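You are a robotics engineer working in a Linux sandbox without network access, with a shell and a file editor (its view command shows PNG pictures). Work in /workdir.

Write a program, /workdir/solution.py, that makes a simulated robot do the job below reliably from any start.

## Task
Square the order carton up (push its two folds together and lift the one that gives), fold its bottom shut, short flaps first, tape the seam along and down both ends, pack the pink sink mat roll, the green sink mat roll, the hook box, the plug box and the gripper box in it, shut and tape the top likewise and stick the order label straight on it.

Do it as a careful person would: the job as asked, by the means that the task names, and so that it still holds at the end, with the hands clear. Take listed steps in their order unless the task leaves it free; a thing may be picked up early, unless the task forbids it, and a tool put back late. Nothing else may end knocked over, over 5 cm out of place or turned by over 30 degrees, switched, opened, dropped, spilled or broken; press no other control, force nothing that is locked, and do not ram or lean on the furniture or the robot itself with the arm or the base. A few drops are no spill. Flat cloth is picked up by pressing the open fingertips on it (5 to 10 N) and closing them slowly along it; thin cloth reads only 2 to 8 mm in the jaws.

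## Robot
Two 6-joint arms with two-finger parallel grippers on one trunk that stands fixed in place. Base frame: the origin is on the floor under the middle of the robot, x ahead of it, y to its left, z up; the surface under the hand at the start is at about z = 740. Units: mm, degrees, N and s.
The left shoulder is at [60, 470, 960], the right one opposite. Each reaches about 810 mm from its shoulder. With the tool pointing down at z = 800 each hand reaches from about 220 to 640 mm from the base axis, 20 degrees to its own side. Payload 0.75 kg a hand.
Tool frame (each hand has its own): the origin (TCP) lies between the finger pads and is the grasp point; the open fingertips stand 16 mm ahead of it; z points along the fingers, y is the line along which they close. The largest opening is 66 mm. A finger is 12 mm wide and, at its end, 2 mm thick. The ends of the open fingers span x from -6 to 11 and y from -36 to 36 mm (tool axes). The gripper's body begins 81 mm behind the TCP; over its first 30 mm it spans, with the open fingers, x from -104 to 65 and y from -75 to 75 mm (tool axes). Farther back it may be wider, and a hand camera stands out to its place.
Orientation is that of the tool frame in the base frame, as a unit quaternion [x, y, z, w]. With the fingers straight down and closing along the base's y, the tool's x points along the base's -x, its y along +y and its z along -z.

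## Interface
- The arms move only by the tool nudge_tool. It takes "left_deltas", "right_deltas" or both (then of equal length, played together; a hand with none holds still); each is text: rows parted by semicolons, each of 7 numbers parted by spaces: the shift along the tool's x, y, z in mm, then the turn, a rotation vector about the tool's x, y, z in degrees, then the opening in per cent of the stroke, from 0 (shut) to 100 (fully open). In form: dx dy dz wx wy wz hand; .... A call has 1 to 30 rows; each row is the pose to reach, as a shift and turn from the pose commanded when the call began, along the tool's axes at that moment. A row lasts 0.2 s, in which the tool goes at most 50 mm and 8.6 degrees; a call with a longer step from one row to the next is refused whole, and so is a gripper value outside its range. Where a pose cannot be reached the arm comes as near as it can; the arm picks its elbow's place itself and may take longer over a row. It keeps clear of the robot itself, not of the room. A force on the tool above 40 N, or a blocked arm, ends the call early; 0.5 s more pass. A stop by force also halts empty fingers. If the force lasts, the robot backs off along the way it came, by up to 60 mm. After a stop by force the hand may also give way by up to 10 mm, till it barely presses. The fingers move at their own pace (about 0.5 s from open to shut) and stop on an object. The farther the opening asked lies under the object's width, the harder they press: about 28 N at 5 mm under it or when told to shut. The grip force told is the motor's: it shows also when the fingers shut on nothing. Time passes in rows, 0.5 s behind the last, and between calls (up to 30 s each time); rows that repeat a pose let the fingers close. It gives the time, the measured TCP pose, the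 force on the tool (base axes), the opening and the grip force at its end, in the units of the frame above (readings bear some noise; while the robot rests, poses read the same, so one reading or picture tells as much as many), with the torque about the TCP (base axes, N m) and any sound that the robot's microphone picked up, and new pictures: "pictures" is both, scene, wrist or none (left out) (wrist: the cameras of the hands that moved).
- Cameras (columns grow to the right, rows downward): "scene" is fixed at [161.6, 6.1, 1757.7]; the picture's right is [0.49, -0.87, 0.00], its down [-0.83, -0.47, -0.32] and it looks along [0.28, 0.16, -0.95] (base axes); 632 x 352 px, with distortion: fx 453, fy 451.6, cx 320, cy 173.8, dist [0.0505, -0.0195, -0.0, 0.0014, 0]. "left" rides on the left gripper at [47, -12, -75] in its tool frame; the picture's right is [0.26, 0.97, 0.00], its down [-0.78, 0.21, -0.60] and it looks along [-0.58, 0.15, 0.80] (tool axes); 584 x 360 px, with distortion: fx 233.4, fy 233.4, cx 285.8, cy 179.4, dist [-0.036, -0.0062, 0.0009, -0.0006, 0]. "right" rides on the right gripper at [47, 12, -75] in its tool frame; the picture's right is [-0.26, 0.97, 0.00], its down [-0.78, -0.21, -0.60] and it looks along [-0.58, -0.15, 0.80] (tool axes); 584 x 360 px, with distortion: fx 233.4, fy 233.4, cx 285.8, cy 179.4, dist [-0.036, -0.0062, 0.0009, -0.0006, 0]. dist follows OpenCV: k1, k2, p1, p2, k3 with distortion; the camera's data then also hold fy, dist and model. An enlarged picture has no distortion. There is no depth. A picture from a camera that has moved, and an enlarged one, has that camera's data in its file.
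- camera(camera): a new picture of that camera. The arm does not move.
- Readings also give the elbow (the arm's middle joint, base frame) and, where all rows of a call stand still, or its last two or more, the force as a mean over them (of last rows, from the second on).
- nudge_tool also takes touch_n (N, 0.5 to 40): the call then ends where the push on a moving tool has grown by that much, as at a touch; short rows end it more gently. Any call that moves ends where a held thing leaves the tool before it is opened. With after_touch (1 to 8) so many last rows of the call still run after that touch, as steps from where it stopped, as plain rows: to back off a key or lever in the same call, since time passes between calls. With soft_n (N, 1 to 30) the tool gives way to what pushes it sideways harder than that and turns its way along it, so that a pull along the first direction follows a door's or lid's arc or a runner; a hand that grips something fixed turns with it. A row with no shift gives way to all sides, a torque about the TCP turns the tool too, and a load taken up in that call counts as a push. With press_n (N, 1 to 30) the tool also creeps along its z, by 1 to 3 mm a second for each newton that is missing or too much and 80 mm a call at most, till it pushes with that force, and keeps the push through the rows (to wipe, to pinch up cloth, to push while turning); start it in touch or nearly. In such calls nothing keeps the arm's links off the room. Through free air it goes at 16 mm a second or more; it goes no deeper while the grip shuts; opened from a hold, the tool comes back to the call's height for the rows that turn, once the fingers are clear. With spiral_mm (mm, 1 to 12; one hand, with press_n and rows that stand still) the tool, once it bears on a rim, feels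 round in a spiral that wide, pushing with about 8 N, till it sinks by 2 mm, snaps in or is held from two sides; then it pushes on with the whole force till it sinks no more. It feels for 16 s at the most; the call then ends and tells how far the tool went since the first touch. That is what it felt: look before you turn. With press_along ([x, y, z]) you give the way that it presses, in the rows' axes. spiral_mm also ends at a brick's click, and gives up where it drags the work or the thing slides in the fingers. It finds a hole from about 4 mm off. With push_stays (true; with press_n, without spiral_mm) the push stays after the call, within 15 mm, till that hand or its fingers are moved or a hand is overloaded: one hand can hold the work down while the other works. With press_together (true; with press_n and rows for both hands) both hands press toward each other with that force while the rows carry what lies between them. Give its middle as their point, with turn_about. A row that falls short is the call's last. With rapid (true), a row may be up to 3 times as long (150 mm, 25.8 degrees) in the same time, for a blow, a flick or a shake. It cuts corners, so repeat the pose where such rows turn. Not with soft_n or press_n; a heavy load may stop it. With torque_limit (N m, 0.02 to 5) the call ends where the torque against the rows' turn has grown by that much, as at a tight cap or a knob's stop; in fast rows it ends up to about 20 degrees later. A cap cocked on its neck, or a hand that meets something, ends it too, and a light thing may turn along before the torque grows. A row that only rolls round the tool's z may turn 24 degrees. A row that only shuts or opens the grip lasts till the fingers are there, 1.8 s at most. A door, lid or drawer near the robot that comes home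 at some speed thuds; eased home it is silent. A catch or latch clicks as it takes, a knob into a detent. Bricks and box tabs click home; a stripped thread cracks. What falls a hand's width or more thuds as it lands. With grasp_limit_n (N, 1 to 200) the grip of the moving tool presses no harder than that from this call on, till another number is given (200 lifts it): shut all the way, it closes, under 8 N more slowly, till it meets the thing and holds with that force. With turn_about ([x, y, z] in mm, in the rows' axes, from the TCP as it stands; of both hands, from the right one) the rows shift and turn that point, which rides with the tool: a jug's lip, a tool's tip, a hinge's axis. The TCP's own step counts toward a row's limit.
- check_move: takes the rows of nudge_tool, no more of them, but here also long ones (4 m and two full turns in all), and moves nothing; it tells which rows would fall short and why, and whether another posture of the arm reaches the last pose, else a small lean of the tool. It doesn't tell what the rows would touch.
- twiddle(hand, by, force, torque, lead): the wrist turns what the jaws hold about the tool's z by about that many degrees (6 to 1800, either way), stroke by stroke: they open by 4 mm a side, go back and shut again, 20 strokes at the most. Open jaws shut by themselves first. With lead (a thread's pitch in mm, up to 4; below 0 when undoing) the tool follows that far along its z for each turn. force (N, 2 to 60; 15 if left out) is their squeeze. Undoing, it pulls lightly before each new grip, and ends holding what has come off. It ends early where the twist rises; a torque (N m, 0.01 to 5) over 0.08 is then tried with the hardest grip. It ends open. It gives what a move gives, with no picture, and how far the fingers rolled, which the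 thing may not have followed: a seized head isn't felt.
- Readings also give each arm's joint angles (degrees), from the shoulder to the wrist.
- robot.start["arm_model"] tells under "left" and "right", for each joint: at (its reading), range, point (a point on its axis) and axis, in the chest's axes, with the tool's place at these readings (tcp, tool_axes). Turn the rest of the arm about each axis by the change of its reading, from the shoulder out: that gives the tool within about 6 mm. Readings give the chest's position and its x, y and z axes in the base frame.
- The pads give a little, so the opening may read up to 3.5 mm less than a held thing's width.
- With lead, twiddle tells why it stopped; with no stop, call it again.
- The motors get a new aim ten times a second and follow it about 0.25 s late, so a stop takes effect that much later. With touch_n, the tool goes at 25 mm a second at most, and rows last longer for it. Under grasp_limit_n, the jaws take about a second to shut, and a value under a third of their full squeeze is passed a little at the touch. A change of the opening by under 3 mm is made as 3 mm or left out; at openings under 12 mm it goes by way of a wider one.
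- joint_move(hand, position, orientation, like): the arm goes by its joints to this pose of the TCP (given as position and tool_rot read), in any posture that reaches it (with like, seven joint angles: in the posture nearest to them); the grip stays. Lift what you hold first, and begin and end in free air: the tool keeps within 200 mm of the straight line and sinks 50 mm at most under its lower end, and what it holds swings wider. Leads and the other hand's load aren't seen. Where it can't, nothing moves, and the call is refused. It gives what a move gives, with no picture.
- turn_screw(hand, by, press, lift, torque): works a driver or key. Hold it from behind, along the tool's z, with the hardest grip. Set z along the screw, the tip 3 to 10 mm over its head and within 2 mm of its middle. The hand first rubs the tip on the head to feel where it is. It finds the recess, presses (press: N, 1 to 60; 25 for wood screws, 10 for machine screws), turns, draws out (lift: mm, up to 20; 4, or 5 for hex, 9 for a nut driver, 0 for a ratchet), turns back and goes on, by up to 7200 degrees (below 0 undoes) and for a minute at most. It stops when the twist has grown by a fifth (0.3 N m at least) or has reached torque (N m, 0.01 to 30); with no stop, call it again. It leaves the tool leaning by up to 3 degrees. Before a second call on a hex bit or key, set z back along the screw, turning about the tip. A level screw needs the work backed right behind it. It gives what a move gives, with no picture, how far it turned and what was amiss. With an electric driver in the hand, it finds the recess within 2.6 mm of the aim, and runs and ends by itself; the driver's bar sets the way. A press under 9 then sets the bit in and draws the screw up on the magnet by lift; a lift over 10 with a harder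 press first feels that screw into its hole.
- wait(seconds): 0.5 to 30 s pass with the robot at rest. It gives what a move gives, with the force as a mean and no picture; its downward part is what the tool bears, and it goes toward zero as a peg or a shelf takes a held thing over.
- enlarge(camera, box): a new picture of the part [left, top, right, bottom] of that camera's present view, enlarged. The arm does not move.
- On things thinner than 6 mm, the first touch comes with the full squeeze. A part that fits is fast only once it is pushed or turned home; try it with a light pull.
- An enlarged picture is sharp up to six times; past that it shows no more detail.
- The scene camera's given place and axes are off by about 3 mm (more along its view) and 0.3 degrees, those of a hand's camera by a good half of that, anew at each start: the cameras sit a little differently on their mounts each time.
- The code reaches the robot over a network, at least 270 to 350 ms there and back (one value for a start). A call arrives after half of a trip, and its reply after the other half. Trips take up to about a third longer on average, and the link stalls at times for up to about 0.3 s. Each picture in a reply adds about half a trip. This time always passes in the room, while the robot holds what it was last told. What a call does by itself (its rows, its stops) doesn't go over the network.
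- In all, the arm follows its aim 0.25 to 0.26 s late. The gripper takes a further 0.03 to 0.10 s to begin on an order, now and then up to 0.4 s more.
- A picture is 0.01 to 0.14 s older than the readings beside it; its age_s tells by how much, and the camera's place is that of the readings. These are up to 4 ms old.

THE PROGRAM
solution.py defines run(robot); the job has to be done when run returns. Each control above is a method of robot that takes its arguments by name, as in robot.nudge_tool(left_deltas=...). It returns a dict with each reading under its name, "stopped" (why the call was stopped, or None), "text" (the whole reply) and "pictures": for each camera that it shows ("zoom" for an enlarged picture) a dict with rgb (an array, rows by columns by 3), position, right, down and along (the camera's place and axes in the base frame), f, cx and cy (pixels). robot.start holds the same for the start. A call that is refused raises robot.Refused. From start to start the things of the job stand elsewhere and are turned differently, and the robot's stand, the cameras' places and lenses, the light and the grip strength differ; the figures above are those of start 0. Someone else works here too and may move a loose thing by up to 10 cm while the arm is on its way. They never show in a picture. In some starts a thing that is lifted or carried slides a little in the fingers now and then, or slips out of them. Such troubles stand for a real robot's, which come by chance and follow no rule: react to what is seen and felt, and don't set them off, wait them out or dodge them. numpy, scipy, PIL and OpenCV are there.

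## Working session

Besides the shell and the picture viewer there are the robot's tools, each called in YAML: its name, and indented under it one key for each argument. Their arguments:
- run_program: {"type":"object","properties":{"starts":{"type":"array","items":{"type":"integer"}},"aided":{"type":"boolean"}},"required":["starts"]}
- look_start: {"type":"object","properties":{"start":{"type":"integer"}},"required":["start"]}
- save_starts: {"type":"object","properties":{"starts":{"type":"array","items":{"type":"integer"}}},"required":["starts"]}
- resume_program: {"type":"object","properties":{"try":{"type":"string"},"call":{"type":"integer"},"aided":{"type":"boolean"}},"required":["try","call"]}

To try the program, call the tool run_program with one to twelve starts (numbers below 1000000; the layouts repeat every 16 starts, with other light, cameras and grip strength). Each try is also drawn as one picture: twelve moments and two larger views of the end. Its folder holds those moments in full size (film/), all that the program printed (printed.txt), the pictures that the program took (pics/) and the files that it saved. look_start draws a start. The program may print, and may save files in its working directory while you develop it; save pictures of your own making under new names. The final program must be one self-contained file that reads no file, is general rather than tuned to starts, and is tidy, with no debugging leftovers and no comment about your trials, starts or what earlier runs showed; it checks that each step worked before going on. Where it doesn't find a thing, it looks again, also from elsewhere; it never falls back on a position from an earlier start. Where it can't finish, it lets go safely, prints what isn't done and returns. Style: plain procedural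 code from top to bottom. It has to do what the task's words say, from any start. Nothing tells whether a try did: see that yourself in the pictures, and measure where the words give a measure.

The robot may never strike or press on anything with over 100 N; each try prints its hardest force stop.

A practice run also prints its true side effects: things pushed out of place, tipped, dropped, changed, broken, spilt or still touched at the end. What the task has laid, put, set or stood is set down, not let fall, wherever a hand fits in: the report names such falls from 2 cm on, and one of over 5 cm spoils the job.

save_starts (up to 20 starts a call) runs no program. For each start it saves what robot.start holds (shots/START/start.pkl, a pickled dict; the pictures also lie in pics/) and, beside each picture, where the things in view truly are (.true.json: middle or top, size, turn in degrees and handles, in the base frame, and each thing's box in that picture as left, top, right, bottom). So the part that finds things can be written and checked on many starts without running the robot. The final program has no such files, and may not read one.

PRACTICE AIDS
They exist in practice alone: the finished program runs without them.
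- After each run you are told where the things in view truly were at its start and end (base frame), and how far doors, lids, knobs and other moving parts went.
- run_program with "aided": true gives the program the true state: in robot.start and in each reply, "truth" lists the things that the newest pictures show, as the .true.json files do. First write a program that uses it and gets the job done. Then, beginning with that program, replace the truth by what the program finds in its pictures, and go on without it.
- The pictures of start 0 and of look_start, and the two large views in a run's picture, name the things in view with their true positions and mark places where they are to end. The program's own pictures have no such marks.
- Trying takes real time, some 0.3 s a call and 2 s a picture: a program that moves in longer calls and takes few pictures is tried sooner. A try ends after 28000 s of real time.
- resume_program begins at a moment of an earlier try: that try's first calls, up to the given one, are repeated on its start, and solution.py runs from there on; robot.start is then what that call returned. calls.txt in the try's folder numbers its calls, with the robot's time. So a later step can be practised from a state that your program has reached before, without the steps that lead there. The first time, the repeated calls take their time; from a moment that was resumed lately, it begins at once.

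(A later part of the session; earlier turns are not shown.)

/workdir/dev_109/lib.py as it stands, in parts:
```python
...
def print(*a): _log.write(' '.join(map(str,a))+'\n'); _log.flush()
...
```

run_program:
  starts: [113,118,119,120,121,122,123,124,125,126,127,128]

```text
start 113: the program ran to its end; ended at 1779 s after 960 calls; force stops 0; side effects: none; picture: runs/109_start113/film.png
truly, at the start (base frame, mm): order carton middle [396.0, 90.0, 742.0], turned -93.0 degrees; sink mat roll middle [464.0, 300.0, 760.0], turned -169.0 degrees; order carton inside top [351.0, 92.0, 828.0], turned -93.0 degrees; sink mat roll middle [427.0, 418.0, 760.0], turned 2.0 degrees; hook box middle [350.0, -241.0, 757.0], turned -23.0 degrees; plug box middle [447.0, -239.0, 757.0], turned -1.0 degrees; gripper box middle [533.0, -232.0, 755.0], turned 5.0 degrees; order label middle [646.0, 315.0, 815.0], turned -77.0 degrees; order carton back wall middle [388.0, -80.0, 752.0], turned to 178.0 degrees (shut 90.0, open 0.0); order carton back bottom flap middle [294.0, -76.0, 752.0], turned to 0.0 degrees (shut 90.0, open 0.0); order carton back top flap middle [482.0, -84.0, 752.0], turned to 0.0 degrees (shut 90.0, open 0.0); order carton left wall middle [397.0, 125.0, 749.0], turned to 2.0 degrees (shut 90.0, open 0.0); order carton front bottom flap middle [302.0, 94.0, 742.0], turned to 0.0 degrees (shut 90.0, open 0.0); order carton left bottom flap middle [308.0, 129.0, 749.0], turned to 0.0 degrees (shut 90.0, open 0.0); order carton left top flap middle [487.0, 121.0, 749.0], turned to 0.0 degrees (shut 90.0, open 0.0); order carton front top flap middle [490.0, 86.0, 742.0], turned to 0.0 degrees (shut 90.0, open 0.0)
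truly, at the end (base frame, mm): order carton middle [406.0, 88.0, 792.0], turned -1.0 degrees; order label middle [410.0, 43.0, 845.0], turned -91.0 degrees; stock tape roll middle [430.0, 530.0, 764.0], turned -90.0 degrees; red tape gun middle [460.0, -358.0, 769.0], turned -7.0 degrees
truly, parts that move: order carton back wall turns from 90 (shut) to 0 (open) degrees: 178 at the start, 45 to 178 on the way, 90.4 at the end; order carton back bottom flap turns from 90 (shut) to 0 (open) degrees: 0 at the start, -105.5 to 90.3 on the way, 90 at the end; order carton back top flap turns from 90 (shut) to 0 (open) degrees: 0 at the start, -107.5 to 90.3 on the way, 90.1 at the end; order carton left wall turns from 90 (shut) to 0 (open) degrees: 2 at the start, 2 to 135 on the way, 89.6 at the end; order carton front bottom flap turns from 90 (shut) to 0 (open) degrees: 0 at the start, -109 to 90.3 on the way, 90 at the end; order carton left bottom flap turns from 90 (shut) to 0 (open) degrees: 0 at the start, 0 to 126.4 on the way, 89.7 at the end; order carton left top flap turns from 90 (shut) to 0 (open) degrees: 0 at the start, 0 to 124.6 on the way, 90 at the end; order carton front top flap turns from 90 (shut) to 0 (open) degrees: 0 at the start, -107.4 to 90.3 on the way, 90.3 at the end
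Done: find the carton.
Done: square the carton up.
Done: stand it bottom up.
Done: shut and tape the bottom.
Done: turn the carton over.
Done: pack the goods.
Done: shut and tape the top.
Done: stick the label on.

start 118: the program ran to its end; ended at 2004 s after 1017 calls; force stops 0; side effects: none; picture: runs/109_start118/film.png
truly, at the start (base frame, mm): order carton middle [440.0, 120.0, 742.0], turned -90.0 degrees; sink mat roll middle [372.0, 313.0, 760.0], turned -173.0 degrees; order carton inside top [395.0, 120.0, 828.0], turned -90.0 degrees; sink mat roll middle [410.0, 385.0, 760.0], turned 0.0 degrees; hook box middle [345.0, -230.0, 757.0], turned 0.0 degrees; plug box middle [440.0, -230.0, 757.0], turned 0.0 degrees; gripper box middle [530.0, -230.0, 755.0], turned 0.0 degrees; order label middle [620.0, 330.0, 815.0], turned -90.0 degrees; order carton back bottom flap middle [346.0, -50.0, 752.0], turned to 0.0 degrees (shut 90.0, open 0.0); order carton right bottom flap middle [350.0, -85.0, 745.0], turned to -0.0 degrees (shut 90.0, open 0.0); order carton back wall middle [440.0, -50.0, 752.0], turned to 178.0 degrees (shut 90.0, open 0.0); order carton right wall middle [440.0, -85.0, 745.0], turned to 2.0 degrees (shut 90.0, open 0.0); order carton front bottom flap middle [346.0, 120.0, 742.0], turned to 0.0 degrees (shut 90.0, open 0.0); order carton left bottom flap middle [350.0, 155.0, 749.0], turned to 0.0 degrees (shut 90.0, open 0.0); order carton left wall middle [440.0, 155.0, 749.0], turned to 2.0 degrees (shut 90.0, open 0.0); order carton back top flap middle [534.0, -50.0, 752.0], turned to 0.0 degrees (shut 90.0, open 0.0)
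truly, at the end (base frame, mm): order carton middle [401.0, 80.0, 792.0], turned 1.0 degrees; order label middle [405.0, 36.0, 845.0], turned -89.0 degrees; door lever middle [139.0, 672.0, 1021.0], turned to -0.0 degrees (shut 0.0, open 40.0); stock tape roll middle [430.0, 530.0, 764.0], turned -90.0 degrees
truly, parts that move: order carton back bottom flap turns from 90 (shut) to 0 (open) degrees: 0 at the start, -107.4 to 90.2 on the way, 90 at the end; order carton right bottom flap turns from 90 (shut) to 0 (open) degrees: -0 at the start, -0.1 to 124.7 on the way, 89.7 at the end; order carton back wall turns from 90 (shut) to 0 (open) degrees: 178 at the start, 45 to 178 on the way, 90.3 at the end; order carton right wall turns from 90 (shut) to 0 (open) degrees: 2 at the start, 2 to 135 on the way, 89.7 at the end; order carton front bottom flap turns from 90 (shut) to 0 (open) degrees: 0 at the start, -104.7 to 90.3 on the way, 90 at the end; order carton left bottom flap turns from 90 (shut) to 0 (open) degrees: 0 at the start, 0 to 127.8 on the way, 89.7 at the end; order carton left wall turns from 90 (shut) to 0 (open) degrees: 2 at the start, 2 to 135 on the way, 89.7 at the end; order carton back top flap turns from 90 (shut) to 0 (open) degrees: 0 at the start, -107.3 to 90.3 on the way, 90.1 at the end
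Done: find the carton.
Done: square the carton up.
Done: stand it bottom up.
Done: shut and tape the bottom.
Done: turn the carton over.
Done: pack the goods.
Done: shut and tape the top.
Done: stick the label on.

start 119: the program ran to its end; ended at 2040 s after 1000 calls; force stops 0; side effects: none; picture: runs/109_start119/film.png
truly, at the start (base frame, mm): order carton middle [440.0, 120.0, 742.0], turned -90.0 degrees; sink mat roll middle [410.0, 310.0, 760.0], turned 0.0 degrees; order carton inside top [395.0, 120.0, 828.0], turned -90.0 degrees; sink mat roll middle [363.0, 403.0, 760.0], turned -174.0 degrees; hook box middle [345.0, -230.0, 757.0], turned 0.0 degrees; plug box middle [440.0, -230.0, 757.0], turned 0.0 degrees; gripper box middle [530.0, -230.0, 755.0], turned 0.0 degrees; order label middle [620.0, 330.0, 815.0], turned -90.0 degrees; order carton back bottom flap middle [346.0, -50.0, 752.0], turned to 0.0 degrees (shut 90.0, open 0.0); order carton left wall middle [440.0, 155.0, 749.0], turned to 2.0 degrees (shut 90.0, open 0.0); order carton back wall middle [440.0, -50.0, 752.0], turned to 178.0 degrees (shut 90.0, open 0.0); label feeder middle [646.0, 330.0, 777.0], turned -90.0 degrees; order carton left bottom flap middle [350.0, 155.0, 749.0], turned to 0.0 degrees (shut 90.0, open 0.0); stock tape roll middle [430.0, 530.0, 764.0], turned -90.0 degrees; order carton left top flap middle [530.0, 155.0, 749.0], turned to 0.0 degrees (shut 90.0, open 0.0); order carton front bottom flap middle [346.0, 120.0, 742.0], turned to 0.0 degrees (shut 90.0, open 0.0)
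truly, at the end (base frame, mm): order carton middle [401.0, 75.0, 792.0], turned 1.0 degrees; order label middle [403.0, 29.0, 845.0], turned -90.0 degrees; door lever middle [139.0, 672.0, 1021.0], turned to -0.0 degrees (shut 0.0, open 40.0); stock tape roll middle [430.0, 530.0, 764.0], turned -90.0 degrees
truly, parts that move: order carton back bottom flap turns from 90 (shut) to 0 (open) degrees: 0 at the start, -107.5 to 90.3 on the way, 90 at the end; order carton left wall turns from 90 (shut) to 0 (open) degrees: 2 at the start, 2 to 135 on the way, 89.6 at the end; order carton back wall turns from 90 (shut) to 0 (open) degrees: 178 at the start, 45 to 178 on the way, 90.4 at the end; order carton left bottom flap turns from 90 (shut) to 0 (open) degrees: 0 at the start, 0 to 126.8 on the way, 89.7 at the end; order carton left top flap turns from 90 (shut) to 0 (open) degrees: 0 at the start, 0 to 125.1 on the way, 89.9 at the end; order carton front bottom flap turns from 90 (shut) to 0 (open) degrees: 0 at the start, -107.2 to 90.3 on the way, 90 at the end; order carton back top flap turns from 90 (shut) to 0 (open) degrees: 0 at the start, -107.9 to 90.3 on the way, 90.1 at the end; door lever turns from 0 (shut) to 40 (open) degrees: -0 at the start, -0 to -0 on the way, -0 at the end
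Done: find the carton.
Done: square the carton up.
Done: stand it bottom up.
Done: shut and tape the bottom.
Done: turn the carton over.
Done: pack the goods.
Done: shut and tape the top.
Done: stick the label on.

start 120: the program ran to its end; ended at 1609 s after 961 calls; force stops 0; side effects: order hook on the floor; picture: runs/109_start120/film.png
truly, at the start (base frame, mm): sink mat roll middle [447.0, 309.0, 760.0], turned 1.0 degrees; order carton inside top [395.0, 120.0, 828.0], turned -90.0 degrees; sink mat roll middle [457.0, 407.0, 760.0], turned 16.0 degrees; hook box middle [345.0, -230.0, 757.0], turned 0.0 degrees; plug box middle [440.0, -230.0, 757.0], turned 0.0 degrees; gripper box middle [530.0, -230.0, 755.0], turned 0.0 degrees; order label middle [620.0, 330.0, 815.0], turned -90.0 degrees; order carton left wall middle [440.0, 155.0, 749.0], turned to 2.0 degrees (shut 90.0, open 0.0); order carton left bottom flap middle [350.0, 155.0, 749.0], turned to 0.0 degrees (shut 90.0, open 0.0); order carton back bottom flap middle [346.0, -50.0, 752.0], turned to 0.0 degrees (shut 90.0, open 0.0); order carton back wall middle [440.0, -50.0, 752.0], turned to 178.0 degrees (shut 90.0, open 0.0); order carton front bottom flap middle [346.0, 120.0, 742.0], turned to 0.0 degrees (shut 90.0, open 0.0); order carton left top flap middle [530.0, 155.0, 749.0], turned to 0.0 degrees (shut 90.0, open 0.0); order carton front top flap middle [534.0, 120.0, 742.0], turned to 0.0 degrees (shut 90.0, open 0.0); order carton back top flap middle [534.0, -50.0, 752.0], turned to 0.0 degrees (shut 90.0, open 0.0); label feeder middle [646.0, 330.0, 777.0], turned -90.0 degrees
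truly, at the end (base frame, mm): 
truly, parts that move: order carton left wall turns from 90 (shut) to 0 (open) degrees: 2 at the start, 2 to 135 on the way, 89.4 at the end; order carton left bottom flap turns from 90 (shut) to 0 (open) degrees: 0 at the start, 0 to 123.6 on the way, 90 at the end; order carton back bottom flap turns from 90 (shut) to 0 (open) degrees: 0 at the start, -108.1 to 90.3 on the way, 90.3 at the end; order carton back wall turns from 90 (shut) to 0 (open) degrees: 178 at the start, 45 to 178 on the way, 90.6 at the end; order carton front bottom flap turns from 90 (shut) to 0 (open) degrees: 0 at the start, -106.9 to 90.3 on the way, 90.2 at the end; order carton left top flap turns from 90 (shut) to 0 (open) degrees: 0 at the start, 0 to 0 on the way, -0 at the end; order carton front top flap turns from 90 (shut) to 0 (open) degrees: 0 at the start, -0.6 to 4.8 on the way, 0.5 at the end; order carton back top flap turns from 90 (shut) to 0 (open) degrees: 0 at the start, -2.8 to 1.9 on the way, 0.1 at the end
Done: find the carton.
Done: square the carton up.
Done: stand it bottom up.
Stopped, as the tape gun was missed. Not done: shut and tape the bottom; turn the carton over; pack the goods; shut and tape the top; stick the label on.

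start 121: the program ran to its end; ended at 1779 s after 962 calls; force stops 0; side effects: none; picture: runs/109_start121/film.png
truly, at the start (base frame, mm): sink mat roll middle [410.0, 310.0, 760.0], turned 0.0 degrees; order carton inside top [395.0, 120.0, 828.0], turned -90.0 degrees; sink mat roll middle [410.0, 385.0, 760.0], turned 0.0 degrees; hook box middle [323.0, -220.0, 757.0], turned -175.0 degrees; plug box middle [440.0, -230.0, 757.0], turned 0.0 degrees; gripper box middle [530.0, -230.0, 755.0], turned 0.0 degrees; order label middle [620.0, 330.0, 815.0], turned -90.0 degrees; order carton left wall middle [440.0, 155.0, 749.0], turned to 2.0 degrees (shut 90.0, open 0.0); order carton left bottom flap middle [350.0, 155.0, 749.0], turned to 0.0 degrees (shut 90.0, open 0.0); order carton front bottom flap middle [346.0, 120.0, 742.0], turned to 0.0 degrees (shut 90.0, open 0.0); order carton left top flap middle [530.0, 155.0, 749.0], turned to 0.0 degrees (shut 90.0, open 0.0); order carton back bottom flap middle [346.0, -50.0, 752.0], turned to 0.0 degrees (shut 90.0, open 0.0); order carton front top flap middle [534.0, 120.0, 742.0], turned to 0.0 degrees (shut 90.0, open 0.0); label feeder middle [646.0, 330.0, 777.0], turned -90.0 degrees; order carton back wall middle [440.0, -50.0, 752.0], turned to 178.0 degrees (shut 90.0, open 0.0); stock tape roll middle [430.0, 530.0, 764.0], turned -90.0 degrees
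truly, at the end (base frame, mm): order carton middle [403.0, 76.0, 792.0], turned 2.0 degrees; order label middle [409.0, 31.0, 845.0], turned -87.0 degrees; red tape gun middle [459.0, -357.0, 769.0], turned 3.0 degrees
truly, parts that move: order carton left wall turns from 90 (shut) to 0 (open) degrees: 2 at the start, 2 to 135 on the way, 88.8 at the end; order carton left bottom flap turns from 90 (shut) to 0 (open) degrees: 0 at the start, 0 to 124.6 on the way, 89.7 at the end; order carton front bottom flap turns from 90 (shut) to 0 (open) degrees: 0 at the start, -103.5 to 90.3 on the way, 90 at the end; order carton left top flap turns from 90 (shut) to 0 (open) degrees: 0 at the start, 0 to 125.8 on the way, 89.9 at the end; order carton back bottom flap turns from 90 (shut) to 0 (open) degrees: 0 at the start, -107.8 to 90.3 on the way, 90 at the end; order carton front top flap turns from 90 (shut) to 0 (open) degrees: 0 at the start, -108.3 to 90.3 on the way, 90.2 at the end; order carton back wall turns from 90 (shut) to 0 (open) degrees: 178 at the start, 45 to 178 on the way, 91.2 at the end; order carton back top flap turns from 90 (shut) to 0 (open) degrees: 0 at the start, -104.5 to 90.3 on the way, 90.1 at the end
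Done: find the carton.
Done: square the carton up.
Done: stand it bottom up.
Done: shut and tape the bottom.
Done: turn the carton over.
Done: pack the goods.
Done: shut and tape the top.
Done: stick the label on.

start 122: the program ran to its end; ended at 1836 s after 960 calls; force stops 0; side effects: none; picture: runs/109_start122/film.png
truly, at the start (base frame, mm): order carton middle [437.0, 93.0, 742.0], turned -94.0 degrees; sink mat roll middle [448.0, 290.0, 760.0], turned -10.0 degrees; order carton inside top [393.0, 97.0, 828.0], turned -94.0 degrees; sink mat roll middle [460.0, 385.0, 760.0], turned 14.0 degrees; hook box middle [350.0, -243.0, 757.0], turned -4.0 degrees; plug box middle [451.0, -240.0, 757.0], turned -7.0 degrees; gripper box middle [529.0, -228.0, 755.0], turned 0.0 degrees; order label middle [641.0, 360.0, 815.0], turned -96.0 degrees; order carton back bottom flap middle [330.0, -69.0, 752.0], turned to 0.0 degrees (shut 90.0, open 0.0); order carton back wall middle [424.0, -76.0, 752.0], turned to 178.0 degrees (shut 90.0, open 0.0); order carton back top flap middle [517.0, -84.0, 752.0], turned to 0.0 degrees (shut 90.0, open 0.0); order carton front bottom flap middle [344.0, 101.0, 742.0], turned to 0.0 degrees (shut 90.0, open 0.0); order carton left bottom flap middle [350.0, 135.0, 749.0], turned to 0.0 degrees (shut 90.0, open 0.0); order carton left wall middle [440.0, 128.0, 749.0], turned to 2.0 degrees (shut 90.0, open 0.0); order carton front top flap middle [531.0, 86.0, 742.0], turned to 0.0 degrees (shut 90.0, open 0.0); stock tape roll middle [430.0, 530.0, 764.0], turned -90.0 degrees
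truly, at the end (base frame, mm): order carton middle [397.0, 86.0, 792.0], turned 1.0 degrees; order label middle [401.0, 41.0, 845.0], turned -89.0 degrees; door lever middle [139.0, 672.0, 1021.0], turned to -0.0 degrees (shut 0.0, open 40.0); stock tape roll middle [430.0, 530.0, 764.0], turned -90.0 degrees
truly, parts that move: order carton back bottom flap turns from 90 (shut) to 0 (open) degrees: 0 at the start, -104.5 to 90.3 on the way, 90 at the end; order carton back wall turns from 90 (shut) to 0 (open) degrees: 178 at the start, 45 to 178 on the way, 90.5 at the end; order carton back top flap turns from 90 (shut) to 0 (open) degrees: 0 at the start, -107.4 to 90.3 on the way, 90.2 at the end; order carton front bottom flap turns from 90 (shut) to 0 (open) degrees: 0 at the start, -105.9 to 90.3 on the way, 90 at the end; order carton left bottom flap turns from 90 (shut) to 0 (open) degrees: 0 at the start, 0 to 123 on the way, 89.7 at the end; order carton left wall turns from 90 (shut) to 0 (open) degrees: 2 at the start, 2 to 135 on the way, 89.5 at the end; order carton front top flap turns from 90 (shut) to 0 (open) degrees: 0 at the start, -105.1 to 90.3 on the way, 90.3 at the end; door lever turns from 0 (shut) to 40 (open) degrees: -0 at the start, -0 to -0 on the way, -0 at the end
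Done: find the carton.
Done: square the carton up.
Done: stand it bottom up.
Done: shut and tape the bottom.
Done: turn the carton over.
Done: pack the goods.
Done: shut and tape the top.
Done: stick the label on.

start 123: the program ran to its end; ended at 1918 s after 1006 calls; force stops 0; side effects: none; picture: runs/109_start123/film.png
truly, at the start (base frame, mm): sink mat roll middle [519.0, 307.0, 760.0], turned -176.0 degrees; order carton inside top [412.0, 128.0, 828.0], turned -99.0 degrees; sink mat roll middle [452.0, 393.0, 760.0], turned -2.0 degrees; hook box middle [375.0, -235.0, 757.0], turned -18.0 degrees; plug box middle [500.0, -243.0, 757.0], turned 11.0 degrees; gripper box middle [581.0, -220.0, 755.0], turned -1.0 degrees; order label middle [717.0, 344.0, 815.0], turned -72.0 degrees; order carton back bottom flap middle [337.0, -33.0, 752.0], turned to 0.0 degrees (shut 90.0, open 0.0); order carton back wall middle [430.0, -47.0, 752.0], turned to 178.0 degrees (shut 90.0, open 0.0); order carton left bottom flap middle [373.0, 169.0, 749.0], turned to 0.0 degrees (shut 90.0, open 0.0); order carton front bottom flap middle [363.0, 135.0, 742.0], turned to 0.0 degrees (shut 90.0, open 0.0); order carton left wall middle [462.0, 155.0, 749.0], turned to 2.0 degrees (shut 90.0, open 0.0); order carton back top flap middle [522.0, -62.0, 752.0], turned to 0.0 degrees (shut 90.0, open 0.0); order carton left top flap middle [550.0, 141.0, 749.0], turned to 0.0 degrees (shut 90.0, open 0.0); order carton front top flap middle [549.0, 106.0, 742.0], turned to 0.0 degrees (shut 90.0, open 0.0); stock tape roll middle [480.0, 530.0, 764.0], turned -90.0 degrees
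truly, at the end (base frame, mm): order carton middle [395.0, 79.0, 792.0], turned 3.0 degrees; order label middle [398.0, 26.0, 845.0], turned -87.0 degrees; door lever middle [189.0, 672.0, 1021.0], turned to -0.0 degrees (shut 0.0, open 40.0); door middle [-100.0, 672.0, 999.0], turned to 0.0 degrees (shut 0.0, open 100.0); stock tape roll middle [480.0, 530.0, 764.0], turned -90.0 degrees
truly, parts that move: order carton back bottom flap turns from 90 (shut) to 0 (open) degrees: 0 at the start, -109.1 to 90.3 on the way, 90 at the end; order carton back wall turns from 90 (shut) to 0 (open) degrees: 178 at the start, 45 to 178 on the way, 90.7 at the end; order carton left bottom flap turns from 90 (shut) to 0 (open) degrees: 0 at the start, 0 to 125.6 on the way, 89.7 at the end; order carton front bottom flap turns from 90 (shut) to 0 (open) degrees: 0 at the start, -106.4 to 90.3 on the way, 90 at the end; order carton left wall turns from 90 (shut) to 0 (open) degrees: 2 at the start, 2 to 135 on the way, 89.3 at the end; order carton back top flap turns from 90 (shut) to 0 (open) degrees: 0 at the start, -106.8 to 90.3 on the way, 90.2 at the end; order carton left top flap turns from 90 (shut) to 0 (open) degrees: 0 at the start, 0 to 125.6 on the way, 89.9 at the end; order carton front top flap turns from 90 (shut) to 0 (open) degrees: 0 at the start, -108.4 to 90.3 on the way, 90.2 at the end
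Done: find the carton.
Done: square the carton up.
Done: stand it bottom up.
Done: shut and tape the bottom.
Done: turn the carton over.
Done: pack the goods.
Done: shut and tape the top.
Done: stick the label on.

start 124: the program ran to its end; ended at 2066 s after 1124 calls; force stops 0; side effects: none; picture: runs/109_start124/film.png
truly, at the start (base frame, mm): order carton middle [440.0, 120.0, 742.0], turned -90.0 degrees; sink mat roll middle [410.0, 310.0, 760.0], turned 0.0 degrees; order carton inside top [395.0, 120.0, 828.0], turned -90.0 degrees; sink mat roll middle [410.0, 385.0, 760.0], turned 0.0 degrees; hook box middle [345.0, -230.0, 757.0], turned 0.0 degrees; plug box middle [440.0, -230.0, 757.0], turned 0.0 degrees; gripper box middle [530.0, -230.0, 755.0], turned 0.0 degrees; order label middle [620.0, 330.0, 815.0], turned -90.0 degrees; order carton back bottom flap middle [346.0, -50.0, 752.0], turned to 0.0 degrees (shut 90.0, open 0.0); order carton back wall middle [440.0, -50.0, 752.0], turned to 178.0 degrees (shut 90.0, open 0.0); order carton left wall middle [440.0, 155.0, 749.0], turned to 2.0 degrees (shut 90.0, open 0.0); order carton left bottom flap middle [350.0, 155.0, 749.0], turned to 0.0 degrees (shut 90.0, open 0.0); order carton front bottom flap middle [346.0, 120.0, 742.0], turned to 0.0 degrees (shut 90.0, open 0.0); order carton left top flap middle [530.0, 155.0, 749.0], turned to 0.0 degrees (shut 90.0, open 0.0); order carton back top flap middle [534.0, -50.0, 752.0], turned to 0.0 degrees (shut 90.0, open 0.0); order carton front top flap middle [534.0, 120.0, 742.0], turned to 0.0 degrees (shut 90.0, open 0.0)
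truly, at the end (base frame, mm): order carton middle [403.0, 80.0, 792.0], turned 1.0 degrees; order label middle [408.0, 36.0, 845.0], turned -89.0 degrees; door lever middle [139.0, 672.0, 1021.0], turned to -0.0 degrees (shut 0.0, open 40.0); stock tape roll middle [430.0, 530.0, 764.0], turned -90.0 degrees; red tape gun middle [446.0, -353.0, 769.0], turned 8.0 degrees
truly, parts that move: order carton back bottom flap turns from 90 (shut) to 0 (open) degrees: 0 at the start, -104.4 to 90.3 on the way, 90 at the end; order carton back wall turns from 90 (shut) to 0 (open) degrees: 178 at the start, 45 to 178 on the way, 90.1 at the end; order carton left wall turns from 90 (shut) to 0 (open) degrees: 2 at the start, 2 to 135 on the way, 89.9 at the end; order carton left bottom flap turns from 90 (shut) to 0 (open) degrees: 0 at the start, 0 to 125.1 on the way, 89.7 at the end; order carton front bottom flap turns from 90 (shut) to 0 (open) degrees: 0 at the start, -106.5 to 90.3 on the way, 90 at the end; order carton left top flap turns from 90 (shut) to 0 (open) degrees: 0 at the start, 0 to 122.9 on the way, 90 at the end; order carton back top flap turns from 90 (shut) to 0 (open) degrees: 0 at the start, -106.6 to 90.3 on the way, 90.2 at the end; order carton front top flap turns from 90 (shut) to 0 (open) degrees: 0 at the start, -105.4 to 90.3 on the way, 90.3 at the end
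Done: find the carton.
Done: square the carton up.
Done: stand it bottom up.
Done: shut and tape the bottom.
Done: turn the carton over.
Done: pack the goods.
Done: shut and tape the top.
Done: stick the label on.

start 125: the program ran to its end; ended at 2290 s after 1053 calls; force stops 0; side effects: none; picture: runs/109_start125/film.png
truly, at the start (base frame, mm): sink mat roll middle [410.0, 310.0, 760.0], turned 0.0 degrees; order carton inside top [395.0, 120.0, 828.0], turned -90.0 degrees; sink mat roll middle [410.0, 385.0, 760.0], turned 0.0 degrees; hook box middle [345.0, -230.0, 757.0], turned 0.0 degrees; plug box middle [440.0, -230.0, 757.0], turned 0.0 degrees; gripper box middle [530.0, -230.0, 755.0], turned 0.0 degrees; order label middle [620.0, 330.0, 815.0], turned -90.0 degrees; order carton back bottom flap middle [346.0, -50.0, 752.0], turned to 0.0 degrees (shut 90.0, open 0.0); order carton back wall middle [440.0, -50.0, 752.0], turned to 178.0 degrees (shut 90.0, open 0.0); order carton back top flap middle [534.0, -50.0, 752.0], turned to 0.0 degrees (shut 90.0, open 0.0); order carton left bottom flap middle [350.0, 155.0, 749.0], turned to 0.0 degrees (shut 90.0, open 0.0); order carton front bottom flap middle [346.0, 120.0, 742.0], turned to 0.0 degrees (shut 90.0, open 0.0); order carton left wall middle [440.0, 155.0, 749.0], turned to 2.0 degrees (shut 90.0, open 0.0); red tape gun middle [458.0, -358.0, 769.0], turned 5.0 degrees; order carton front top flap middle [534.0, 120.0, 742.0], turned to 0.0 degrees (shut 90.0, open 0.0); order carton left top flap middle [530.0, 155.0, 749.0], turned to 0.0 degrees (shut 90.0, open 0.0)
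truly, at the end (base frame, mm): order carton middle [400.0, 81.0, 792.0], turned 1.0 degrees; order label middle [404.0, 36.0, 845.0], turned -89.0 degrees; door lever middle [139.0, 672.0, 1021.0], turned to -0.0 degrees (shut 0.0, open 40.0); stock tape roll middle [430.0, 530.0, 764.0], turned -90.0 degrees
truly, parts that move: order carton back bottom flap turns from 90 (shut) to 0 (open) degrees: 0 at the start, -105.4 to 90.3 on the way, 90 at the end; order carton back wall turns from 90 (shut) to 0 (open) degrees: 178 at the start, 45 to 178 on the way, 90.2 at the end; order carton back top flap turns from 90 (shut) to 0 (open) degrees: 0 at the start, -106.3 to 90.3 on the way, 90.1 at the end; order carton left bottom flap turns from 90 (shut) to 0 (open) degrees: 0 at the start, 0 to 125.2 on the way, 89.7 at the end; order carton front bottom flap turns from 90 (shut) to 0 (open) degrees: 0 at the start, -106.9 to 90.3 on the way, 90 at the end; order carton left wall turns from 90 (shut) to 0 (open) degrees: 2 at the start, 2 to 135 on the way, 89.8 at the end; order carton front top flap turns from 90 (shut) to 0 (open) degrees: 0 at the start, -107.8 to 90.3 on the way, 90.2 at the end; order carton left top flap turns from 90 (shut) to 0 (open) degrees: 0 at the start, 0 to 125.4 on the way, 90 at the end
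Done: find the carton.
Done: square the carton up.
Done: stand it bottom up.
Done: shut and tape the bottom.
Done: turn the carton over.
Done: pack the goods.
Done: shut and tape the top.
Done: stick the label on.

start 126: the program ran to its end; ended at 2116 s after 1162 calls; force stops 0; side effects: none; picture: runs/109_start126/film.png
truly, at the start (base frame, mm): order carton middle [440.0, 120.0, 742.0], turned -90.0 degrees; sink mat roll middle [410.0, 310.0, 760.0], turned 0.0 degrees; order carton inside top [395.0, 120.0, 828.0], turned -90.0 degrees; sink mat roll middle [410.0, 385.0, 760.0], turned 0.0 degrees; hook box middle [345.0, -230.0, 757.0], turned 0.0 degrees; plug box middle [440.0, -230.0, 757.0], turned 0.0 degrees; gripper box middle [530.0, -230.0, 755.0], turned 0.0 degrees; order label middle [620.0, 330.0, 815.0], turned -90.0 degrees; order carton back bottom flap middle [346.0, -50.0, 752.0], turned to 0.0 degrees (shut 90.0, open 0.0); order carton back wall middle [440.0, -50.0, 752.0], turned to 178.0 degrees (shut 90.0, open 0.0); order carton back top flap middle [534.0, -50.0, 752.0], turned to 0.0 degrees (shut 90.0, open 0.0); order carton front bottom flap middle [346.0, 120.0, 742.0], turned to 0.0 degrees (shut 90.0, open 0.0); order carton left bottom flap middle [350.0, 155.0, 749.0], turned to 0.0 degrees (shut 90.0, open 0.0); order carton left wall middle [440.0, 155.0, 749.0], turned to 2.0 degrees (shut 90.0, open 0.0); order carton front top flap middle [534.0, 120.0, 742.0], turned to 0.0 degrees (shut 90.0, open 0.0); order carton left top flap middle [530.0, 155.0, 749.0], turned to 0.0 degrees (shut 90.0, open 0.0)
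truly, at the end (base frame, mm): order carton middle [407.0, 93.0, 792.0], turned -2.0 degrees; order label middle [409.0, 49.0, 845.0], turned -92.0 degrees; door lever middle [139.0, 672.0, 1021.0], turned to -0.0 degrees (shut 0.0, open 40.0); stock tape roll middle [430.0, 530.0, 764.0], turned -90.0 degrees; red tape gun middle [457.0, -349.0, 769.0], turned 3.0 degrees
truly, parts that move: order carton back bottom flap turns from 90 (shut) to 0 (open) degrees: 0 at the start, -105.7 to 90.3 on the way, 90 at the end; order carton back wall turns from 90 (shut) to 0 (open) degrees: 178 at the start, 45 to 178 on the way, 91.2 at the end; order carton back top flap turns from 90 (shut) to 0 (open) degrees: 0 at the start, -105.6 to 90.3 on the way, 90.2 at the end; order carton front bottom flap turns from 90 (shut) to 0 (open) degrees: 0 at the start, -104.7 to 90.3 on the way, 90 at the end; order carton left bottom flap turns from 90 (shut) to 0 (open) degrees: 0 at the start, 0 to 127.8 on the way, 89.7 at the end; order carton left wall turns from 90 (shut) to 0 (open) degrees: 2 at the start, 2 to 135 on the way, 88.8 at the end; order carton front top flap turns from 90 (shut) to 0 (open) degrees: 0 at the start, -107.9 to 90.3 on the way, 90.3 at the end; order carton left top flap turns from 90 (shut) to 0 (open) degrees: 0 at the start, 0 to 125.9 on the way, 90 at the end
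Done: find the carton.
Done: square the carton up.
Done: stand it bottom up.
Done: shut and tape the bottom.
Done: turn the carton over.
Done: pack the goods.
Done: shut and tape the top.
Done: stick the label on.

start 127: the program ran to its end; ended at 1782 s after 966 calls; force stops 0; side effects: none; picture: runs/109_start127/film.png
truly, at the start (base frame, mm): sink mat roll middle [410.0, 310.0, 760.0], turned 0.0 degrees; order carton inside top [395.0, 120.0, 828.0], turned -90.0 degrees; sink mat roll middle [410.0, 385.0, 760.0], turned 0.0 degrees; hook box middle [345.0, -230.0, 757.0], turned 0.0 degrees; plug box middle [440.0, -230.0, 757.0], turned 0.0 degrees; gripper box middle [530.0, -230.0, 755.0], turned 0.0 degrees; order label middle [620.0, 330.0, 815.0], turned -90.0 degrees; order carton back bottom flap middle [346.0, -50.0, 752.0], turned to 0.0 degrees (shut 90.0, open 0.0); order carton left bottom flap middle [350.0, 155.0, 749.0], turned to 0.0 degrees (shut 90.0, open 0.0); order carton back wall middle [440.0, -50.0, 752.0], turned to 178.0 degrees (shut 90.0, open 0.0); order carton left wall middle [440.0, 155.0, 749.0], turned to 2.0 degrees (shut 90.0, open 0.0); order carton front bottom flap middle [346.0, 120.0, 742.0], turned to 0.0 degrees (shut 90.0, open 0.0); order carton back top flap middle [534.0, -50.0, 752.0], turned to 0.0 degrees (shut 90.0, open 0.0); order carton left top flap middle [530.0, 155.0, 749.0], turned to 0.0 degrees (shut 90.0, open 0.0); order carton front top flap middle [534.0, 120.0, 742.0], turned to 0.0 degrees (shut 90.0, open 0.0); label feeder middle [646.0, 330.0, 777.0], turned -90.0 degrees
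truly, at the end (base frame, mm): order carton middle [400.0, 79.0, 792.0], turned 2.0 degrees; order label middle [407.0, 36.0, 845.0], turned -89.0 degrees; stock tape roll middle [430.0, 530.0, 764.0], turned -90.0 degrees; red tape gun middle [455.0, -346.0, 769.0], turned 3.0 degrees
truly, parts that move: order carton back bottom flap turns from 90 (shut) to 0 (open) degrees: 0 at the start, -106.9 to 90.3 on the way, 90 at the end; order carton left bottom flap turns from 90 (shut) to 0 (open) degrees: 0 at the start, -0.2 to 123.9 on the way, 89.7 at the end; order carton back wall turns from 90 (shut) to 0 (open) degrees: 178 at the start, 45 to 178 on the way, 90.7 at the end; order carton left wall turns from 90 (shut) to 0 (open) degrees: 2 at the start, 2 to 135 on the way, 89.3 at the end; order carton front bottom flap turns from 90 (shut) to 0 (open) degrees: 0 at the start, -106.4 to 90.3 on the way, 90 at the end; order carton back top flap turns from 90 (shut) to 0 (open) degrees: 0 at the start, -107 to 90.3 on the way, 90.2 at the end; order carton left top flap turns from 90 (shut) to 0 (open) degrees: 0 at the start, 0 to 124.6 on the way, 89.9 at the end; order carton front top flap turns from 90 (shut) to 0 (open) degrees: 0 at the start, -107.5 to 90.3 on the way, 90.2 at the end
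Done: find the carton.
Done: square the carton up.
Done: stand it bottom up.
Done: shut and tape the bottom.
Done: turn the carton over.
Done: pack the goods.
Done: shut and tape the top.
Done: stick the label on.

start 128: the program ran to its end; ended at 1786 s after 965 calls; force stops 0; side effects: none; picture: runs/109_start128/film.png
truly, at the start (base frame, mm): order carton middle [440.0, 120.0, 742.0], turned -90.0 degrees; sink mat roll middle [434.0, 317.0, 760.0], turned -169.0 degrees; order carton inside top [395.0, 120.0, 828.0], turned -90.0 degrees; sink mat roll middle [459.0, 409.0, 760.0], turned 176.0 degrees; hook box middle [349.0, -274.0, 757.0], turned 10.0 degrees; plug box middle [463.0, -256.0, 757.0], turned -83.0 degrees; gripper box middle [543.0, -245.0, 755.0], turned 88.0 degrees; order label middle [657.0, 324.0, 815.0], turned -77.0 degrees; order carton left wall middle [440.0, 155.0, 749.0], turned to 2.0 degrees (shut 90.0, open 0.0); order carton left bottom flap middle [350.0, 155.0, 749.0], turned to 0.0 degrees (shut 90.0, open 0.0); order carton left top flap middle [530.0, 155.0, 749.0], turned to 0.0 degrees (shut 90.0, open 0.0); stock tape roll middle [430.0, 530.0, 764.0], turned -90.0 degrees; order carton front bottom flap middle [346.0, 120.0, 742.0], turned to 0.0 degrees (shut 90.0, open 0.0); order carton back bottom flap middle [346.0, -50.0, 752.0], turned to 0.0 degrees (shut 90.0, open 0.0); order carton front top flap middle [534.0, 120.0, 742.0], turned to 0.0 degrees (shut 90.0, open 0.0); label feeder middle [682.0, 330.0, 777.0], turned -77.0 degrees
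truly, at the end (base frame, mm): order carton middle [409.0, 75.0, 792.0], turned 0.0 degrees; order label middle [408.0, 31.0, 845.0], turned -91.0 degrees; red tape gun middle [458.0, -407.0, 769.0], turned 0.0 degrees
truly, parts that move: order carton left wall turns from 90 (shut) to 0 (open) degrees: 2 at the start, 2 to 135 on the way, 89.9 at the end; order carton left bottom flap turns from 90 (shut) to 0 (open) degrees: 0 at the start, 0 to 125 on the way, 89.7 at the end; order carton left top flap turns from 90 (shut) to 0 (open) degrees: 0 at the start, 0 to 125.5 on the way, 90 at the end; order carton front bottom flap turns from 90 (shut) to 0 (open) degrees: 0 at the start, -104.3 to 90.3 on the way, 90 at the end; order carton back bottom flap turns from 90 (shut) to 0 (open) degrees: 0 at the start, -107 to 90.3 on the way, 90 at the end; order carton front top flap turns from 90 (shut) to 0 (open) degrees: 0 at the start, -108.3 to 90.3 on the way, 90.2 at the end; door turns from 0 (shut) to 100 (open) degrees: 0 at the start, 0 to 0 on the way, 0 at the end; order carton back wall turns from 90 (shut) to 0 (open) degrees: 178 at the start, 45 to 178 on the way, 90.1 at the end
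Done: find the carton.
Done: square the carton up.
Done: stand it bottom up.
Done: shut and tape the bottom.
Done: turn the carton over.
Done: pack the goods.
Done: shut and tape the top.
Done: stick the label on.
```

```bash
cd /workdir && cmp solution.py final_109.py && echo same; ls runs/109_start120/film; python3 - <<'E'
import re
L=[l.split() for l in open('/workdir/runs/109_start120/calls.txt')]
print(len(L))
import glob
fs=sorted(glob.glob('/workdir/runs/109_start120/pics/*.png'),key=lambda f:int(re.findall(r'(\d+)_[a-z]+\.png',f)[0]))
print(' '.join(f.split('/')[-1][:-4].replace('_right','r').replace('_left','l').replace('_zoom','z') for f in fs[60:200]))
E
```

```text
same
00_0s.png
01_62s.png
02_108s.png
03_175s.png
04_253s.png
05_400s.png
06_548s.png
07_791s.png
08_925s.png
09_1138s.png
10_1331s.png
11_1609s.png
961
270l 274r 287r 290z 291z 294r 297r 309r 310z 311l 312r 315r 316z 317l 320r 321z 322l 328r 330r 331z 332l 337r 339r 340z 341l 344r 357r 360z 361z 364r 367r 379r 380z 381l 382r 385r 386z 387l 390r 392z 393l 398r 400r 401z 402l 407r 410r 411z 412l 417r 419r 420z 421l 425r 437r 440z 441z 444r 448r 458r 459z 460l 462r 474r 477z 478z 481r 484r 495r 496z 498l 499r 502r 503z 504l 507r 508z 509l 514r 517r 518z 519l 541r 553r 557z 558z 561r 573z 583z 589z 590z 593r 596r 608r 609z 610l 611r 614r 615z 616l 619r 620z 621l 626r 628r 629z 630l 635r 637r 638z 639l 644r 646r 647z 648l 654r 656r 657z 658l 663r 665r 666z 667l 672r 674r 675z 676l 679r 691r 695z 696z 698r 701r 711r 712z 713l 714r 717r 718z 719l
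```

View /workdir/runs/109_start120/film.png

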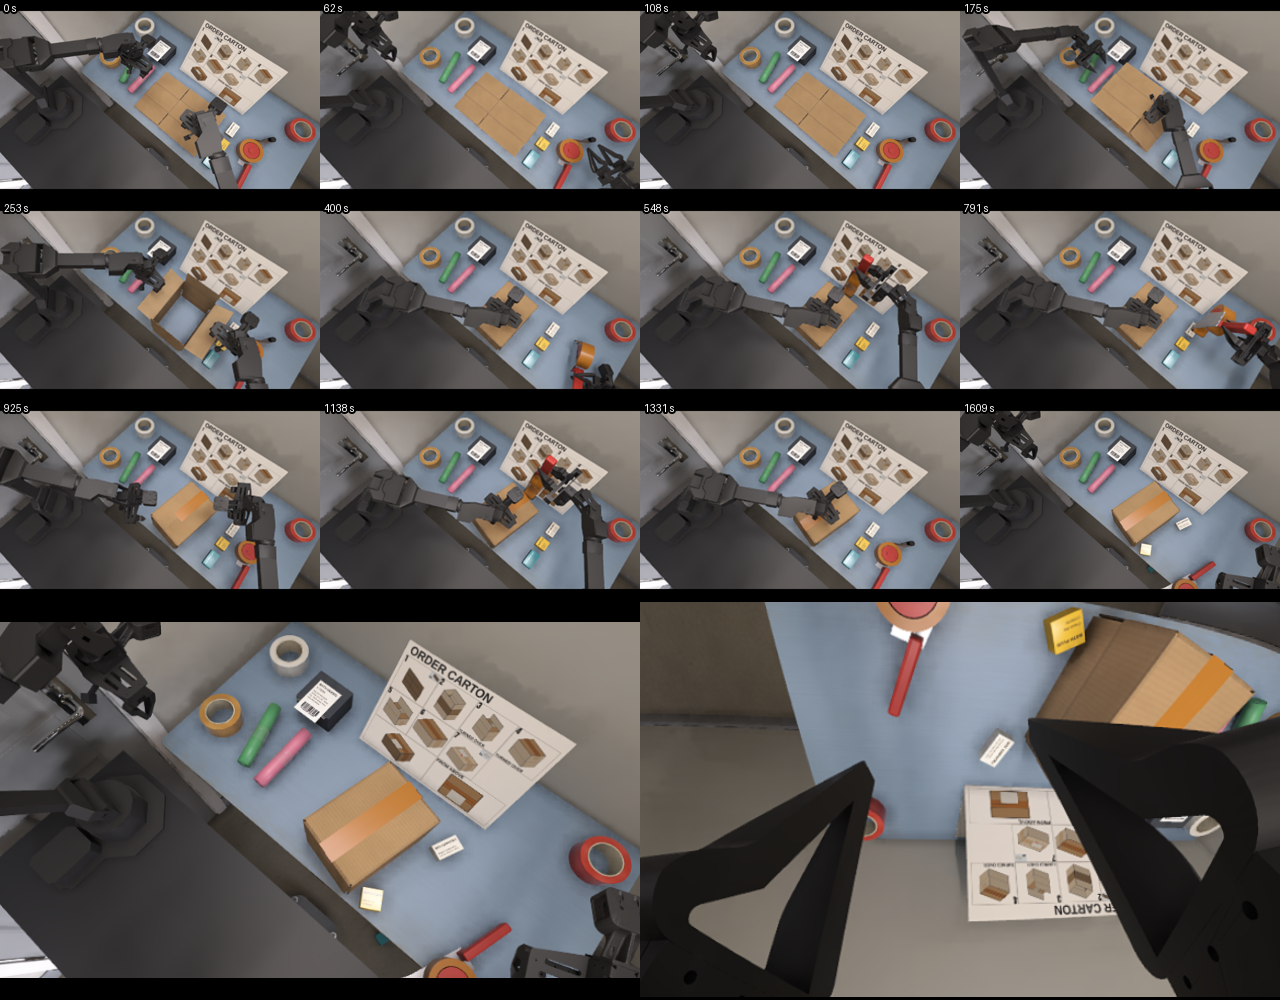

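```bash
cd /workdir; cmp solution.py final_109.py && echo same; ls runs | tail -15; cat runs/109_start120/printed.txt | tail -40; ls runs/109_start120/pics | grep png | sort -V | tail -40
```

```text
same
106_start113
107_start113
108_start113
109_start113
109_start118
109_start119
109_start120
109_start121
109_start122
109_start123
109_start124
109_start125
109_start126
109_start127
109_start128
Done: find the carton.
Done: square the carton up.
Done: stand it bottom up.
Stopped, as the tape gun was missed. Not done: shut and tape the bottom; turn the carton over; pack the goods; shut and tape the top; stick the label on.
869_zoom.png
870_left.png
875_right.png
877_right.png
878_zoom.png
879_left.png
884_right.png
886_right.png
887_zoom.png
888_left.png
894_right.png
897_right.png
898_zoom.png
899_left.png
920_right.png
935_right.png
938_zoom.png
941_right.png
944_right.png
947_right.png
950_right.png
953_right.png
956_zoom.png
959_right.png
962_right.png
963_zoom.png
966_right.png
969_right.png
971_right.png
973_right.png
980_zoom.png
984_right.png
987_right.png
989_right.png
991_right.png
998_zoom.png
1001_right.png
1004_right.png
1006_right.png
1008_right.png
```

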